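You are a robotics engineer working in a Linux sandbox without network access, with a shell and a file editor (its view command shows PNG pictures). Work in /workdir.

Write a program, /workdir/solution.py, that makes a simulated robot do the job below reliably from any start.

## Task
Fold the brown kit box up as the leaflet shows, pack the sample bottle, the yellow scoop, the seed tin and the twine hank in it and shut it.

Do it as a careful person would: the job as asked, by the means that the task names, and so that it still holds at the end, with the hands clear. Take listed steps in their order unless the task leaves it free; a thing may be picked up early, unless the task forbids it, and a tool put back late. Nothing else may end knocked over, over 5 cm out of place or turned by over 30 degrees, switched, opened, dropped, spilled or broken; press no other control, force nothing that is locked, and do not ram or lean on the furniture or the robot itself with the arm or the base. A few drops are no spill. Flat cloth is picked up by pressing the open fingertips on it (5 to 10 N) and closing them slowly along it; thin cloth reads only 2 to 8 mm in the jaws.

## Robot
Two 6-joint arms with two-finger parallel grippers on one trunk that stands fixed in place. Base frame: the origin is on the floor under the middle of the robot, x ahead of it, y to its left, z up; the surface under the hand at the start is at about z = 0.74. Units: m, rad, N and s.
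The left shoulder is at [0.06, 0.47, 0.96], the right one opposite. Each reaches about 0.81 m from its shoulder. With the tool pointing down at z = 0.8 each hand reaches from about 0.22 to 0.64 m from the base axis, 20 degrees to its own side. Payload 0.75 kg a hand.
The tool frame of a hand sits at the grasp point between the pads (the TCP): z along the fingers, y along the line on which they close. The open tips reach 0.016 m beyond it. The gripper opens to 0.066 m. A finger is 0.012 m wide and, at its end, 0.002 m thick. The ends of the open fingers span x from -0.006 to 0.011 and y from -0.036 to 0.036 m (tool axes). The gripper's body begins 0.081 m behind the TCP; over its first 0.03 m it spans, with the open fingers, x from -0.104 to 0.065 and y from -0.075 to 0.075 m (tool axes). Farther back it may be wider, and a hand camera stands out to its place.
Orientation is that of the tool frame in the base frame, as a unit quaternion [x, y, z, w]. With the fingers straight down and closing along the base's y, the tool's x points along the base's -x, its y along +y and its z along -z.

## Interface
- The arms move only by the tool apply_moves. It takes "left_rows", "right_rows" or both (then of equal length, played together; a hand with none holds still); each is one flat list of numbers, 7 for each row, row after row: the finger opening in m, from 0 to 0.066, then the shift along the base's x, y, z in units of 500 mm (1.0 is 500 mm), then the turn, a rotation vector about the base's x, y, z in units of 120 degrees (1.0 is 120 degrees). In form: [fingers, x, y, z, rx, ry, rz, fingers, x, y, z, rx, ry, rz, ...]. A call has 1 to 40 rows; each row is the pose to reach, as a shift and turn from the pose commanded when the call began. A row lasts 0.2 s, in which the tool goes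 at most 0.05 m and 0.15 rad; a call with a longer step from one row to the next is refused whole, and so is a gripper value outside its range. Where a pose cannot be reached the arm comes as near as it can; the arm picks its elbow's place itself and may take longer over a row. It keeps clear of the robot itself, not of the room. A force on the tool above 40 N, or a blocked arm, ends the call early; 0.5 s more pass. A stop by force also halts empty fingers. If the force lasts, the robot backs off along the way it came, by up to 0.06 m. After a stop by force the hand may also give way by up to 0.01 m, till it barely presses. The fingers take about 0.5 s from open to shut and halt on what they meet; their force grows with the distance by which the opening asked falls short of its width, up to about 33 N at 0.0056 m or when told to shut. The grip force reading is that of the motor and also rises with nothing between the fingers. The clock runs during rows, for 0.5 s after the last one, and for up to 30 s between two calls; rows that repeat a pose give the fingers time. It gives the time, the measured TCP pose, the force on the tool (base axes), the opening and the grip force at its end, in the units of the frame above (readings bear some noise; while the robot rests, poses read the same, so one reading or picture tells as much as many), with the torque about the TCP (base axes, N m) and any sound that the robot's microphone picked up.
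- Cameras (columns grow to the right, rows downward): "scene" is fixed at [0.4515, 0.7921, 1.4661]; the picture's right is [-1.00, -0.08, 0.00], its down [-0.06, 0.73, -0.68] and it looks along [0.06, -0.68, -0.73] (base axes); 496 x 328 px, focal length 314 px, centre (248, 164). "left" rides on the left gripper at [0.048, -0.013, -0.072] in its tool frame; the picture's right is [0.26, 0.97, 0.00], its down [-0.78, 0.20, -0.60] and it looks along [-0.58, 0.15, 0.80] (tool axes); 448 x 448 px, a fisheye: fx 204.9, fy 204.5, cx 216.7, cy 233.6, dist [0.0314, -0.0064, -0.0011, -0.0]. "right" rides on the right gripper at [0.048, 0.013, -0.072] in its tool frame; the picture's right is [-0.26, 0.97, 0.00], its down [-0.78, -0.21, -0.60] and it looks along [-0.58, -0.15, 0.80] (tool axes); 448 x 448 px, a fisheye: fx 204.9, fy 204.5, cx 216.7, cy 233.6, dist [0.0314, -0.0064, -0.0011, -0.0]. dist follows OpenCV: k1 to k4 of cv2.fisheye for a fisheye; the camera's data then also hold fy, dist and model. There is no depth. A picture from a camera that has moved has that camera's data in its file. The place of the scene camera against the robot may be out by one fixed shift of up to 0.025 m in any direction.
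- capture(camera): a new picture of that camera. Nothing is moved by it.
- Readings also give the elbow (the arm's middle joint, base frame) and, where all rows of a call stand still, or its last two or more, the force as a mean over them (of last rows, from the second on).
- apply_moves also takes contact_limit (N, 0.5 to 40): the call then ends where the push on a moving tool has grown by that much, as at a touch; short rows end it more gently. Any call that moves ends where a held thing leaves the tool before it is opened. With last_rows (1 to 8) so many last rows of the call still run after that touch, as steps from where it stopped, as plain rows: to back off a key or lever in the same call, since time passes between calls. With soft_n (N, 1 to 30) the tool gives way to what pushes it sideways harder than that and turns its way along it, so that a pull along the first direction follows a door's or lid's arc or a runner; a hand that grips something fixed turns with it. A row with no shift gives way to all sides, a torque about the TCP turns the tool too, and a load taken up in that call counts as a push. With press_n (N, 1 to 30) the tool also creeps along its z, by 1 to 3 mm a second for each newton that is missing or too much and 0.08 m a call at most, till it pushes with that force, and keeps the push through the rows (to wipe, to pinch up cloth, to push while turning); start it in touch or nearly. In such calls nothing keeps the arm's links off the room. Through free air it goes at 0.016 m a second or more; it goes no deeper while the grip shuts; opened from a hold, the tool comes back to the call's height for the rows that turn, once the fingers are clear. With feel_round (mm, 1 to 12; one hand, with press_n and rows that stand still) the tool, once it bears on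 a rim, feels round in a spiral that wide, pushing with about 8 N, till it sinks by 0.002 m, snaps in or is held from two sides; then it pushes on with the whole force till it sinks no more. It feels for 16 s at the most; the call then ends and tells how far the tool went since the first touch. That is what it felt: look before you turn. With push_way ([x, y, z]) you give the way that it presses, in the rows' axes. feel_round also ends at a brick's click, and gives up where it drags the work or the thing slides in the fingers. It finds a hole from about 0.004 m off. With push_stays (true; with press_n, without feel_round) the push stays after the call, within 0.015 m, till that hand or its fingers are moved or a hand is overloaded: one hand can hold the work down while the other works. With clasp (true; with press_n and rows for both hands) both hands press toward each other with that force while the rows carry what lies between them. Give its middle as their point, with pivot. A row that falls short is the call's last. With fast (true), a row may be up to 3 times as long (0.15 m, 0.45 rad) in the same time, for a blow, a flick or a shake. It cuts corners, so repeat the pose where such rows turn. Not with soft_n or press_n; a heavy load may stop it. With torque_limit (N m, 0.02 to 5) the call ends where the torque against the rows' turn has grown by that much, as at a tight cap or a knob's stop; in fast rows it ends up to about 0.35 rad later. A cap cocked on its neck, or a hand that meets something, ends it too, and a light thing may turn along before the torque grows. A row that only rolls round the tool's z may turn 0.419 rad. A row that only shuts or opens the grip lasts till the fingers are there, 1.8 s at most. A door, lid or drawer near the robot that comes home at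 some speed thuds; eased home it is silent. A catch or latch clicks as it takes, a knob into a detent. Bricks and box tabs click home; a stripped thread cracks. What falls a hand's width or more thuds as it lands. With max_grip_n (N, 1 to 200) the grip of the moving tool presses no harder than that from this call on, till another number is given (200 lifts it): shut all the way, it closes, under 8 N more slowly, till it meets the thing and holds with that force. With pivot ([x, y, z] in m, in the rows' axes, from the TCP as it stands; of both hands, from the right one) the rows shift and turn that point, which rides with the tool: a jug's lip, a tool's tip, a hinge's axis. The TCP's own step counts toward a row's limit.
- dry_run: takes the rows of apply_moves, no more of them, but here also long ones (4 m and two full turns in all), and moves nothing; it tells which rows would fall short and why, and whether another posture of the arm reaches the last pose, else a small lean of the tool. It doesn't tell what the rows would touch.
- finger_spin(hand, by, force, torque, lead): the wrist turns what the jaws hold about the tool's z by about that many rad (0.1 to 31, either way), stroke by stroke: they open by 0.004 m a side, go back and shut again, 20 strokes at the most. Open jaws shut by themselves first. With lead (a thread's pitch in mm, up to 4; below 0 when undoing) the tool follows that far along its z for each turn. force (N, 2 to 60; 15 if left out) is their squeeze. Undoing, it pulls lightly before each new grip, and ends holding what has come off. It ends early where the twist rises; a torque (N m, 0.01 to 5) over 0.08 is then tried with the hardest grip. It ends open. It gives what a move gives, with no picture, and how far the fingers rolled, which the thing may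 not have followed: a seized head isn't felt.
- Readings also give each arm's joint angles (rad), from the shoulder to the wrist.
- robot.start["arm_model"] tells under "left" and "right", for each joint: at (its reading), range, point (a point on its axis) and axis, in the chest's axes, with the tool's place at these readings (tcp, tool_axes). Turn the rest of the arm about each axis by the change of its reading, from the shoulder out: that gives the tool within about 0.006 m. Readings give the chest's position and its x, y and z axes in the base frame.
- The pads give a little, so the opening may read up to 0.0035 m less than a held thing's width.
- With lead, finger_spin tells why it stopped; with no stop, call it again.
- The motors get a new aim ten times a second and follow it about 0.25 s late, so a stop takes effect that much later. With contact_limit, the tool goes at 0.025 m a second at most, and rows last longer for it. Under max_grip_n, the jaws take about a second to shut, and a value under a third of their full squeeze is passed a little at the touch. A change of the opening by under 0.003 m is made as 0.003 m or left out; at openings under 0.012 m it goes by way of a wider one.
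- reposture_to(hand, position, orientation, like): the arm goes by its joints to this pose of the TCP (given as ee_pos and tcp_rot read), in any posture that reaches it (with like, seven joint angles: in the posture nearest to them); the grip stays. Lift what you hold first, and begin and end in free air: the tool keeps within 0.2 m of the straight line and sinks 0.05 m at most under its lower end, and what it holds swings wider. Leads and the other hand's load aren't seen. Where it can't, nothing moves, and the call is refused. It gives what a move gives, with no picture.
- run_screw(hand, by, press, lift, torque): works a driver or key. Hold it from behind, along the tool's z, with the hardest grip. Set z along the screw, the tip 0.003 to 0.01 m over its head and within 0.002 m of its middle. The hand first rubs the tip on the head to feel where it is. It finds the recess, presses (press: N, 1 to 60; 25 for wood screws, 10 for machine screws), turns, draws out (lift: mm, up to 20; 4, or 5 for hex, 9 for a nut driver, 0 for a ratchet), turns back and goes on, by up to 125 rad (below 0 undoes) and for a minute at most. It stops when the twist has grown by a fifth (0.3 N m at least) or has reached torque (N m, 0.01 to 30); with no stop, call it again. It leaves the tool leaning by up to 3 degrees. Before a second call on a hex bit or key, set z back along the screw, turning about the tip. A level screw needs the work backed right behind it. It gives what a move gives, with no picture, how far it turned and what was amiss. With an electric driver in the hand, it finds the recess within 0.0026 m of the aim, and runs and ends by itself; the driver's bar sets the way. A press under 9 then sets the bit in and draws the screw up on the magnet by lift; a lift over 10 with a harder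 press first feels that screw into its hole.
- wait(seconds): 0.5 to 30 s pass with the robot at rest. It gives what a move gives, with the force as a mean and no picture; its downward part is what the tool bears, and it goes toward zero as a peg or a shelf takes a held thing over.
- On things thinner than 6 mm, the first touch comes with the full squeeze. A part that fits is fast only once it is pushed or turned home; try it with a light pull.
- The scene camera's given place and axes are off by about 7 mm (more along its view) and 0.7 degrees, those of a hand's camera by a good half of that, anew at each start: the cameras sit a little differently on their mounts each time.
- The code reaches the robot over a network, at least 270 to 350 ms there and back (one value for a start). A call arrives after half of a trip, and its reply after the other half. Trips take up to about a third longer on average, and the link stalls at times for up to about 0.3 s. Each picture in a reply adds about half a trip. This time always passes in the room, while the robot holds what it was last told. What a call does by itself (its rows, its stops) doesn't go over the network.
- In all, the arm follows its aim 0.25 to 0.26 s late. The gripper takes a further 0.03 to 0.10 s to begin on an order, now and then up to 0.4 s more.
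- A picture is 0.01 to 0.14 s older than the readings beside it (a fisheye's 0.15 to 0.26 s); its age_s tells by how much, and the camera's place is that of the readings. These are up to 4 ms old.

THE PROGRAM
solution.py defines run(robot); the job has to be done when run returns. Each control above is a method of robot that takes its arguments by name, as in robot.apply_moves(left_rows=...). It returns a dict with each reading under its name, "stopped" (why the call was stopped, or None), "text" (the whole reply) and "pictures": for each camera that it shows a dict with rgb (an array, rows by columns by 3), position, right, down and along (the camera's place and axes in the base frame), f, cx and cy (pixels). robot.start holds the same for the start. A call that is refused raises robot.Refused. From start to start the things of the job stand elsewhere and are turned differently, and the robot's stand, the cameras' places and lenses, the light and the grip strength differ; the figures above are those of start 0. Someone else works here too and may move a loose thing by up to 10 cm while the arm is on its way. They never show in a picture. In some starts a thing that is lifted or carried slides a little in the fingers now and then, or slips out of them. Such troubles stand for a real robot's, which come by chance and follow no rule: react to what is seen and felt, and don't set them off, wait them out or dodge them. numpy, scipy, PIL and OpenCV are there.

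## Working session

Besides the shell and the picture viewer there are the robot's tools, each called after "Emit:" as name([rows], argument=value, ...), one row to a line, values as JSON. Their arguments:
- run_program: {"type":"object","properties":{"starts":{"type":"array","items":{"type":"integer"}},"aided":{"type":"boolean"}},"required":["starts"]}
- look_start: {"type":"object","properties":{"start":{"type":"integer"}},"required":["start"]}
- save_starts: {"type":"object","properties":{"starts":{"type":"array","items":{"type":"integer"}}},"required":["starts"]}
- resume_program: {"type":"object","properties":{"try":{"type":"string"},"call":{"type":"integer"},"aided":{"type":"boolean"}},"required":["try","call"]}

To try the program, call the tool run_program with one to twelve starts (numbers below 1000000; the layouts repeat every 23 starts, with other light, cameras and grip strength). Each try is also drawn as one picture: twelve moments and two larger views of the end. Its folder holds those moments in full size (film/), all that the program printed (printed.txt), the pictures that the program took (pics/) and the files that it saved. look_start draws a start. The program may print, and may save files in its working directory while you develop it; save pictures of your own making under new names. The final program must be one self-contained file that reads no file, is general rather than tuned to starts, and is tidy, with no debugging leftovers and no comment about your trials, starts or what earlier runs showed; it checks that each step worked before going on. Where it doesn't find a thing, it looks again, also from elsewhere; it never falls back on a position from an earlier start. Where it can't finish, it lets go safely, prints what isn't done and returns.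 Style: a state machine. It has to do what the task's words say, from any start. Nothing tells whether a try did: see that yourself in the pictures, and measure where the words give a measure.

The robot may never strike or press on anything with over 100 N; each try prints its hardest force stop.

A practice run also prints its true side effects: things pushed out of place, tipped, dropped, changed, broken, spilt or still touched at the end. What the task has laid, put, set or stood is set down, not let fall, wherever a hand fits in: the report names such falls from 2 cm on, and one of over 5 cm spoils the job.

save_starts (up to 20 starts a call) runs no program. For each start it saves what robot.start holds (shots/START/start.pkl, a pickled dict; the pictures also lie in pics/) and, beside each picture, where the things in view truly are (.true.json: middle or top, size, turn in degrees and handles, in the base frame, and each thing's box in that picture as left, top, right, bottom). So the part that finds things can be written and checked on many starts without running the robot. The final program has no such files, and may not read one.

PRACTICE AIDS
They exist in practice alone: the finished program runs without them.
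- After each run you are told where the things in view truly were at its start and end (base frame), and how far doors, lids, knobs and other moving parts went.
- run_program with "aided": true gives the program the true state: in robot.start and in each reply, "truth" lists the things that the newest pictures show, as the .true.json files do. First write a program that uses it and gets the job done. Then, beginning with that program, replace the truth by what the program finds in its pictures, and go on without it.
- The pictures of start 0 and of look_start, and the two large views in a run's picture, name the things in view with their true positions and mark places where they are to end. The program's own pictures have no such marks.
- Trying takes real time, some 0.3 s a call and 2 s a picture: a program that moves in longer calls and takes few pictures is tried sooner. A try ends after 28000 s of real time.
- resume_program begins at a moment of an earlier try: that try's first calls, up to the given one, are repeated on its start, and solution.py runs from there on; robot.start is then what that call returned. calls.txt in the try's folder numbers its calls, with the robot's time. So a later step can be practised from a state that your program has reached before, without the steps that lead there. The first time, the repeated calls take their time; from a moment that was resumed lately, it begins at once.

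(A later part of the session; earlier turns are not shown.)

```bash
cd /workdir && ls && wc -l dev/*.py && cat mk.sh last.sh sheet.py
```

```text
__pycache__
dev
kin0.py
last.sh
mk.sh
pics
runs
sheet.py
shots
solution.py
start0
t.py
t2.py
tl.py
tl2.py
v
    11 dev/e1.py
    20 dev/e2.py
    22 dev/e3.py
    27 dev/e4.py
    18 dev/e5.py
    18 dev/e6.py
    26 dev/e7.py
    19 dev/e8.py
     9 dev/e9.py
   136 dev/exp.py
    51 dev/f1.py
    20 dev/f2.py
   111 dev/f3.py
    38 dev/fing.py
    20 dev/fit1.py
    12 dev/fit2.py
    11 dev/fit3.py
     8 dev/fit4.py
    19 dev/id1.py
    87 dev/lib0.py
   170 dev/lib1.py
   262 dev/lib2.py
   187 dev/lib3.py
   202 dev/lib4.py
     5 dev/pc.py
    10 dev/t1.py
   132 dev/trk.py
    14 dev/vis0.py
  1665 total
cat "$@" > /workdir/solution.py
for d in $(ls -dt /workdir/runs/*/ | head -${2:-1} | tac); do echo "== $d"; cat $d/out.txt | cut -c1-${1:-200} | sed 's/\], \[/|/; s/tips //; s/\[\[/[/; s/\]\]/]/; s/\. / /g; s/, /,/g'; done; date +%T
import sys,glob,pickle,cv2,numpy as np,os
d=sys.argv[1] if os.path.isdir(sys.argv[1]) else sorted(glob.glob('runs/*'),key=os.path.getmtime)[-1]
L=pickle.load(open(d+'/log.pkl','rb'));sel=eval(sys.argv[2]) if len(sys.argv)>2 else range(len(L));W=int(sys.argv[3]) if len(sys.argv)>3 else 4;S=int(sys.argv[4]) if len(sys.argv)>4 else 400
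ims=[]
for j in sel:
    if j>=len(L): break
    l=L[j];im=l['pic']['rgb'][...,::-1]
    im=im[::-1,::-1] if l['cam']!='scene' else im[:,84:412]
    im=cv2.resize(im,(S,S),interpolation=cv2.INTER_AREA if S<448 else cv2.INTER_CUBIC);cv2.putText(im,f"{j} {l['tag']}",(3,15),0,0.5,(0,255,0),1);ims.append(im)
while len(ims)%W: ims.append(ims[0]*0)
cv2.imwrite('v/a.png',np.vstack([np.hstack(ims[i:i+W]) for i in range(0,len(ims),W)]));print(d,len(L))
```

```bash
cd /workdir && cat dev/lib4.py
```

```text
import math, pickle, re
import numpy as np
import cv2
from scipy.spatial.transform import Rotation as Rot
from scipy.optimize import least_squares
from scipy.ndimage import map_coordinates,gaussian_filter
np.set_printoptions(precision=4,suppress=True,linewidth=200)
rad=math.radians
def Rx(a): c,s=math.cos(a),math.sin(a);return np.array([[1,0,0],[0,c,-s],[0,s,c]])
def Ry(a): c,s=math.cos(a),math.sin(a);return np.array([[c,0,s],[0,1,0],[-s,0,c]])
def Rz(a): c,s=math.cos(a),math.sin(a);return np.array([[c,-s,0],[s,c,0],[0,0,1]])
def rv(R): return Rot.from_matrix(R).as_rotvec()
def mat(v): return Rot.from_rotvec(v).as_matrix()
DOWN=np.diag([-1.,1.,-1.])
SH={'left':np.array([0.06,0.47,0.96]),'right':np.array([0.06,-0.47,0.96])}
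SG={'left':-1,'right':1}
LO=np.array([-3.054,-1.815,0.035,-3.054,-1.832,-3.054]);HI=np.array([3.054,1.2217,3.106,3.054,2.199,3.054])
def fk(h,q):
    s=SG[h];R1=Rz(s*q[0]);R2=R1@Ry(q[1]);R3=R2@Ry(q[2]);R=R3@Rz(s*q[3])@Ry(q[4])@Rz(s*q[5])
    e=SH[h]+R2@[0.0596,0,0.3];w=e+R3@[0,0,0.3]
    return w+R@[0,0,0.1997],R
def ik(h,p,R,near=None):
    s=SG[h];w=np.asarray(p)-0.1997*R[:,2]-SH[h]
    a1=math.atan2(w[1],w[0]);r=math.hypot(w[0],w[1]);D=math.hypot(r,w[2]);L1=0.30586
    c=(L1*L1+D*D-0.09)/(2*L1*D)
    if abs(c)>1: return None
    u=math.atan2(r,w[2])-math.acos(c);psi=math.atan2(r-L1*math.sin(u),w[2]-L1*math.cos(u))
    M=(Rz(a1)@Ry(psi)).T@R
    q5=math.acos(max(-1,min(1,M[2,2])));a4=math.atan2(M[1,2],M[0,2]);a6=math.atan2(M[2,1],-M[2,0])
    q=np.array([s*a1,u-0.1961,psi-u+0.1961,s*a4,q5,s*a6])
    if near is not None:
        best=None
        for c in (q,q*[1,1,1,1,-1,1]+[0,0,0,math.pi,0,math.pi]):
            c=near+(c-near+math.pi)%(2*math.pi)-math.pi
            if best is None or abs(c-near).sum()<abs(best-near).sum(): best=c
        q=best
    return q
KJ=np.array([105,127,225,45,88,10.]);DEAD=np.array([2.8,18.6,7,2.7,3.7,3])/1000;FRIC=np.array([.25,2.32,1.6,.09,.32,.03])
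def jac(h,q):
    s=SG[h];R2=Rz(s*q[0])@Ry(q[1]);R3=R2@Ry(q[2]);R4=R3@Rz(s*q[3]);Z=(R4@Ry(q[4]))[:,2]
    e=R2@[0.0596,0,0.3];w=e+R3[:,2]*0.3;p=w+Z*0.1997;ax=np.array([[0,0,s],R2[:,1],R2[:,1],s*R3[:,2],R4[:,1],s*Z])
    return np.r_[np.cross(ax,[p,p,p-e,p-w,p-w,p-w]).T,ax.T]
def sag(h,q):
    a,b=math.sin(q[1]),math.sin(q[1]+q[2]);return -1.4*jac(h,q)[2]/KJ+[0,0.017*a+0.0133*b,0.004*b,0,0,0]
def bias(q):
    a,b=math.sin(q[1]),math.sin(q[1]+q[2]);return np.array([0,-.66*a-.55*b,-.29*b,0,0,0])
LOGF=open('out.txt','w') if __name__!='__main__' else None
DETF=open('det.txt','w') if __name__!='__main__' else None
def det(*a): print(*a,file=DETF,flush=True)
def log(*a):
    det(*a)
    print(*a,file=LOGF,flush=True)
class Stop(Exception): pass
class Arm:
    def __init__(s,h):
        s.h=h;s.mid=np.zeros(6);s.w=np.zeros(6);s.s=np.zeros(6);s.still=np.zeros(6);s.lost=True
        s.dp=np.zeros(3);s.D=np.eye(3);s.g=0.066
class Bot:
    def __init__(s,robot,state=None):
        s.r=robot;s.last=robot.start;s.log=[];s.texts=[];s.calls=[];s.T={};s.A={h:Arm(h) for h in SH}
        for h,a in s.A.items(): s.resync(h);a.g=s.last[h+'_gripper_width']
        s.upd(robot.start);s.trk=Tracker();s.seen={}
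    def upd(s,r):
        for t in r.get('truth',[]) or []: s.T[t['name'].replace('brown kit box ','')]=t
    def qm(s,h):
        q=np.array(s.last[h+'_joint angles'])[[0,1,3,4,5,6]]
        return ik(h,s.last[h+'_ee_pos'],fk(h,q)[1],q)
    def meas(s,h):
        return np.array(s.last[h+'_ee_pos']),fk(h,np.array(s.last[h+'_joint angles'])[[0,1,3,4,5,6]])[1]
    def true(s,h):
        a=s.A[h];p,R=s.meas(h);return p+a.dp,a.D@R
    def read(s,h): return np.array(s.last.get(h+'_mean force',s.last[h+'_contact_force']))
    def felt(s,h,sign=None):
        q=s.qm(h);return s.read(h)+(np.linalg.inv(jac(h,q).T)@(FRIC*(s.A[h].s if sign is None else sign)+bias(q)))[:3]
    def guess(s,h):
        q=s.qm(h);F=s.read(h);M=np.array(s.last[h+'_moment'])-np.cross(0.1997*fk(h,q)[1][:,2],F)
        return fk(h,q-sag(h,q)-(jac(h,q).T@np.r_[F,M]+bias(q))/KJ)
    def resync(s,h):
        a=s.A[h];q=s.qm(h);a.cmd=s.guess(h);a.q=q;a.pose=s.true(h);a.s=np.zeros(6);a.w=np.zeros(6);a.lost=True
    def repost(s,h,p,R):
        a=s.A[h];q=ik(h,p-a.dp,a.D.T@R);c=fk(h,q-sag(h,q))
        s.last=s.r.reposture_to(hand=h,position=[float(x) for x in c[0]],orientation=[float(x) for x in Rot.from_matrix(c[1]).as_quat()],like=[float(x) for x in np.insert(q,2,0)])
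        a.cmd=c;a.q=q;a.pose=(np.array(p,float),R);a.s=np.zeros(6);a.mid[:]=0;a.lost=False
    def expand(s,h,wps,v,w):
        a=s.A[h];p,R=a.pose;g=a.g;out=[];W=a.w
        for wp in wps:
            p1=p if wp[0] is None else np.asarray(wp[0],float);R1=R if wp[1] is None else wp[1];g1=g if len(wp)<3 or wp[2] is None else wp[2]
            d=rv(R1@R.T);n=max(1,math.ceil(np.linalg.norm(p1-p)/v-1e-6),math.ceil(np.linalg.norm(d)/w-1e-6),wp[3] if len(wp)>3 else 1)
            W1=wp[4] if len(wp)>4 else W if wp[0] is None else np.zeros(6)
            for i in range(1,n+1): out.append((p+(p1-p)*i/n,mat(d*i/n)@R,g+(g1-g)*i/n,W+(W1-W)*i/n))
            p,R,g,W=p1,R1,g1,W1
        return out
    def move(s,v=0.024,w=0.11,opts={},adapt=False,go_on=True,**hs):
        seq={h:s.expand(h,x,v,w) for h,x in hs.items()};n=max(len(x) for x in seq.values());aims={};plan={}
        for h,x in seq.items():
            x+=[x[-1]]*(n-len(x));a=s.A[h];q=a.q;plan[h]=[]
            for p,R,g,W in x:
                q=ik(h,p-a.dp,a.D.T@R,q)
                if q is None or (q>HI).any() or (q<LO).any() or abs(q[4])<0.2: raise RuntimeError(f'unreachable {h} {p} {q}')
                plan[h].append(q)
        for h,x in seq.items():
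            a=s.A[h];aims[h]=[]
            for q,(p,R,g,W) in zip(plan[h],x):
                dq=q-a.q;a.still=np.where(abs(dq)<0.0005,a.still+1,0);a.s=np.clip(a.s+dq/0.002,-1,1)
                if np.linalg.norm(W[:3])>1: a.s=np.where(a.still>1,a.s*0.3,a.s)
                a.q=q;aims[h].append(fk(h,q-a.mid-sag(h,q)+DEAD*a.s+jac(h,q).T@W/KJ)+(g,))
            a.pose=x[-1][:2];a.g=x[-1][2];a.w=x[-1][3]
        i=0;rows={h:[] for h in seq};prev={h:s.A[h].cmd for h in seq}
        for k in range(n):
            m=max(max(np.linalg.norm(aims[h][k][0]-prev[h][0])/0.048,np.linalg.norm(rv(aims[h][k][1]@prev[h][1].T))/0.145) for h in seq);m=max(1,math.ceil(m))
            for h in seq:
                p,R,g=aims[h][k];p0,R0=prev[h][:2];d=rv(R@R0.T)
                rows[h]+=[(p0+(p-p0)*j/m,mat(d*j/m)@R0,g) for j in range(1,m+1)];prev[h]=aims[h][k]
        n=len(next(iter(rows.values())))
        while i<n:
            k=min(n,i+40)
            for h,x in rows.items():
                for j in range(i,k):
                    if np.linalg.norm(rv(x[j][1]@s.A[h].cmd[1].T))>2.6: k=j;break
            arg={}
            for h,x in rows.items():
                p0,R0=s.A[h].cmd;r=[]
                for p,R,g in x[i:k]: r+=[min(0.066,max(0.,float(g)))]+list(map(float,(p-p0)/0.5))+list(map(float,rv(R@R0.T)/rad(120)))
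                arg[h+'_rows']=r
            s.last=s.r.apply_moves(**arg,**opts)
            for h,x in rows.items(): s.A[h].cmd=x[k-1][:2]
            for l in s.last['text'].split('\n'):
                if not l.startswith(('clock','left_','right_','chest','left joints','right joints','stops so')): (det if 'held thing' in l else log)('  !',l[11:70] if l.startswith('stopped') else l[:150],k-i)
            if s.last['stopped']:
                keep={h:(s.A[h].pose,s.A[h].q,s.A[h].w) for h in seq}
                for h in seq: s.resync(h)
                if not('held thing' in s.last['text'] and go_on): return False
                for h in seq: s.A[h].pose,s.A[h].q,s.A[h].w=keep[h]
                j=int(re.search(r'stopped in row (\d+)',s.last['text']).group(1));i=min(i+j,n-1)
                while max(max(np.linalg.norm(rows[h][i][0]-s.A[h].cmd[0])/0.048,np.linalg.norm(rv(rows[h][i][1]@s.A[h].cmd[1].T))/0.145) for h in seq)>1:
                    for h in seq: (p,R,g),(p0,R0)=rows[h][i],s.A[h].cmd;rows[h].insert(i,((p+p0)/2,mat(rv(R@R0.T)/2)@R0,g))
                    n+=1
                continue
            i=k
            for h in seq:
                a=s.A[h];p,R=s.guess(h);m=s.meas(h);off=np.linalg.norm(p-a.cmd[0])*1000,np.linalg.norm(rv(R@a.cmd[1].T))*1000
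                s.texts.append((s.last['clock'],h,np.round(off),np.round([np.linalg.norm(m[0]-a.cmd[0])*1000,np.linalg.norm(rv(m[1]@a.cmd[1].T))*1000]),s.last['text']))
        for h in seq:
            a=s.A[h];e=s.qm(h)-a.q
            s.calls.append(dict(h=h,q=a.q.copy(),e=e,s=a.s.copy(),aim=a.q-a.mid+DEAD*a.s,adapt=adapt,F=s.last.get(h+'_mean force')))
            if adapt: a.mid=0.5*a.mid+0.5*(a.mid+e)*(1 if a.lost else 0.7)
        return True
    def cap(s,c,tag=''):
        r=s.r.capture(camera=c);s.texts.append((r.get('clock'),c,None,None,r['text']));s.upd(r);pic=r['pictures'][c]
        s.log.append(dict(cam=c,tag=tag,pic=pic,truth=r.get('truth'),last={k:v for k,v in s.last.items() if k not in('pictures','truth','text')}))
        return pic
    def save(s): pickle.dump(s.log,open('log.pkl','wb'));pickle.dump(s.calls,open('calls.pkl','wb'));pickle.dump(s.texts,open('texts.pkl','wb'))
    def st(s,h,tag=''):
        p,R=s.true(h);c,C=s.A[h].pose
        log(tag,h[0],'z',p[2].round(4),'err',((p-c)*1000).round(1),np.degrees(rv(R@C.T)).round(1),'F',np.array(s.last.get(h+'_mean force',s.last[h+'_contact_force'])).round(0),'g',s.last[h+'_gripper_width'],s.last[h+'_grasp_force'])
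    def angles(s):
        b=s.T['brown kit box']
        log('   box',b['centre'],b['yaw'],b['tilt'],{''.join(x[0] for x in n.split()):t['now'] for n,t in s.T.items() if 'now' in t and abs(t['now'])>0.5})
    def frame(s):
        c,R=s.trk.box();return c/1000,R
def project(pic,P,pose=None):
    C=np.array([pic['right'],pic['down'],pic['along']]);o=pic['position']
    if pose is not None: o,C=pose[0],pose[1].T
    X=(np.asarray(P)-o)@C.T
    if 'dist' in pic:
        r=np.hypot(X[...,0],X[...,1]);th=np.arctan2(r,X[...,2]);k=pic['dist'];t2=th*th
        s=th*(1+t2*(k[0]+t2*(k[1]+t2*(k[2]+t2*k[3]))))/np.maximum(r,1e-9)
        return np.stack([pic['f']*X[...,0]*s+pic['cx'],pic['fy']*X[...,1]*s+pic['cy']],-1)
    return np.stack([pic['f']*X[...,0]/X[...,2]+pic['cx'],pic['f']*X[...,1]/X[...,2]+pic['cy']],-1)
FINGER=np.array([[[1.4,-59.8,16],[9.8,-33,16],[-0.4,-33,16],[-36.4,-46.1,16]],[[1.7,68.9,16],[9.8,33,16],[-0.4,33,16],[-32.1,53.8,16]]])/1000
def mountfit(B,h,pic):
    p,R=B.meas(h);o=R.T@(pic['position']-p);C=R.T@np.array([pic['right'],pic['down'],pic['along']]).T
    P=[];N=[];F=[];sg=np.array([1,-SG[h],1]);half=B.last[h+'_gripper_width']/2
    for f in (0,1):
        m=FINGER[f]*sg;m[:,1]-=np.sign(m[1,1])*(0.033-half);cen=m.mean(0)
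        for a,b,ts in ((m[1],m[0],np.arange(1.5,12,1)),(m[1],m[2],np.arange(2,8.5,0.6)),(m[2],m[3],np.arange(2,14,1.2))):
            d=(b-a)/np.linalg.norm(b-a);n=np.array([d[1],-d[0],0]);n*=np.sign(n@(a-cen))
            for t in ts: P.append(a+d*t/1000);N.append(n);F.append(d)
    P=np.array(P);N=np.array(N);F=np.array(F);S=pic['rgb'].astype(float).sum(2);I=gaussian_filter(np.log(S+30),0.6);S=gaussian_filter(S,0.5)
    pr=lambda X,d:project(pic,X,(o+d,C));u=pr(P,0);t=pr(P+F*5e-4,0)-u;n=np.c_[t[:,1],-t[:,0]];n/=np.linalg.norm(n,axis=1)[:,None];n*=np.sign((n*(pr(P+N*5e-4,0)-u)).sum(1))[:,None]
    g=lambda I,q:map_coordinates(I,[q[...,1],q[...,0]],order=1)
    a=np.arange(-9,9.1,1.0)/1000;ds=np.stack(np.meshgrid(a,a,a*1.6),-1).reshape(-1,3)@C.T;u=project(pic,P-ds[:,None],(o,C))
    sc=np.clip(g(I,u+2.5*n)-g(I,u-2.5*n),-.5,.7).mean(1)+np.clip(g(I,u+n)-g(I,u-n),-.5,.7).mean(1);d=ds[sc.argmax()]
    for i in range(3):
        s=np.arange(-3,3.01,.25);u=pr(P,d);w=np.maximum(np.gradient(g(S,u[:,None]+n[:,None]*s[:,None]),axis=1),0)**2+1e-9;E=u+n*((w*s).sum(1)/w.sum(1))[:,None]
        r=least_squares(lambda x:((pr(P,x/1000)-E)*n).sum(1),d*1000,loss='cauchy',f_scale=0.5);d=r.x/1000
    B.A[h].mount=d;det('mount',h,(d*1000).round(1),sc.max().round(2),np.median(abs(r.fun)).round(2))
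class Crease:
    def __init__(s,c,Rb,at,out,cam):
        s.o=c+Rb@np.array([at[0],at[1],0])/1000;s.ex=Rb@np.array([out[0],out[1],0.]);s.xt=Rb@np.array([cam[0],cam[1],0.])
    def pose(s,x,z,tilt,g,gc=None,side=-1,N=0,n=1,T=0,on=None):
        t=rad(tilt);Z=s.ex*math.sin(t)-np.array([0,0,math.cos(t)]);u=s.ex*math.cos(t)+np.array([0,0,math.sin(t)])
        R=np.array([s.xt,np.cross(Z,s.xt),Z]).T
        arm=(side*u*g/2+16*Z+4.7*s.xt)/1000;F=np.array([0,0,-N])-T*s.ex
        return s.o+(s.ex*x+np.array([0,0,z]))/1000-arm,R,(g if gc is None else gc)/1000,n,np.r_[F,np.cross(arm if on is None else arm+(on-side)*u*g/2000,F)]
    def tips(s,B,h):
        p,R=B.true(h);g=B.last[h+'_gripper_width'];out=[]
        for k in (1,-1):
            t=p+R@[0.0047,k*g/2,0.016]-s.o;out.append([round(float(t@s.ex*1000),1),round(float(t[2]*1000),1)])
        return sorted(out)
    def tilt(s,B,h):
        Z=B.true(h)[1][:,2];return math.degrees(math.atan2(Z@s.ex,-Z[2]))
```

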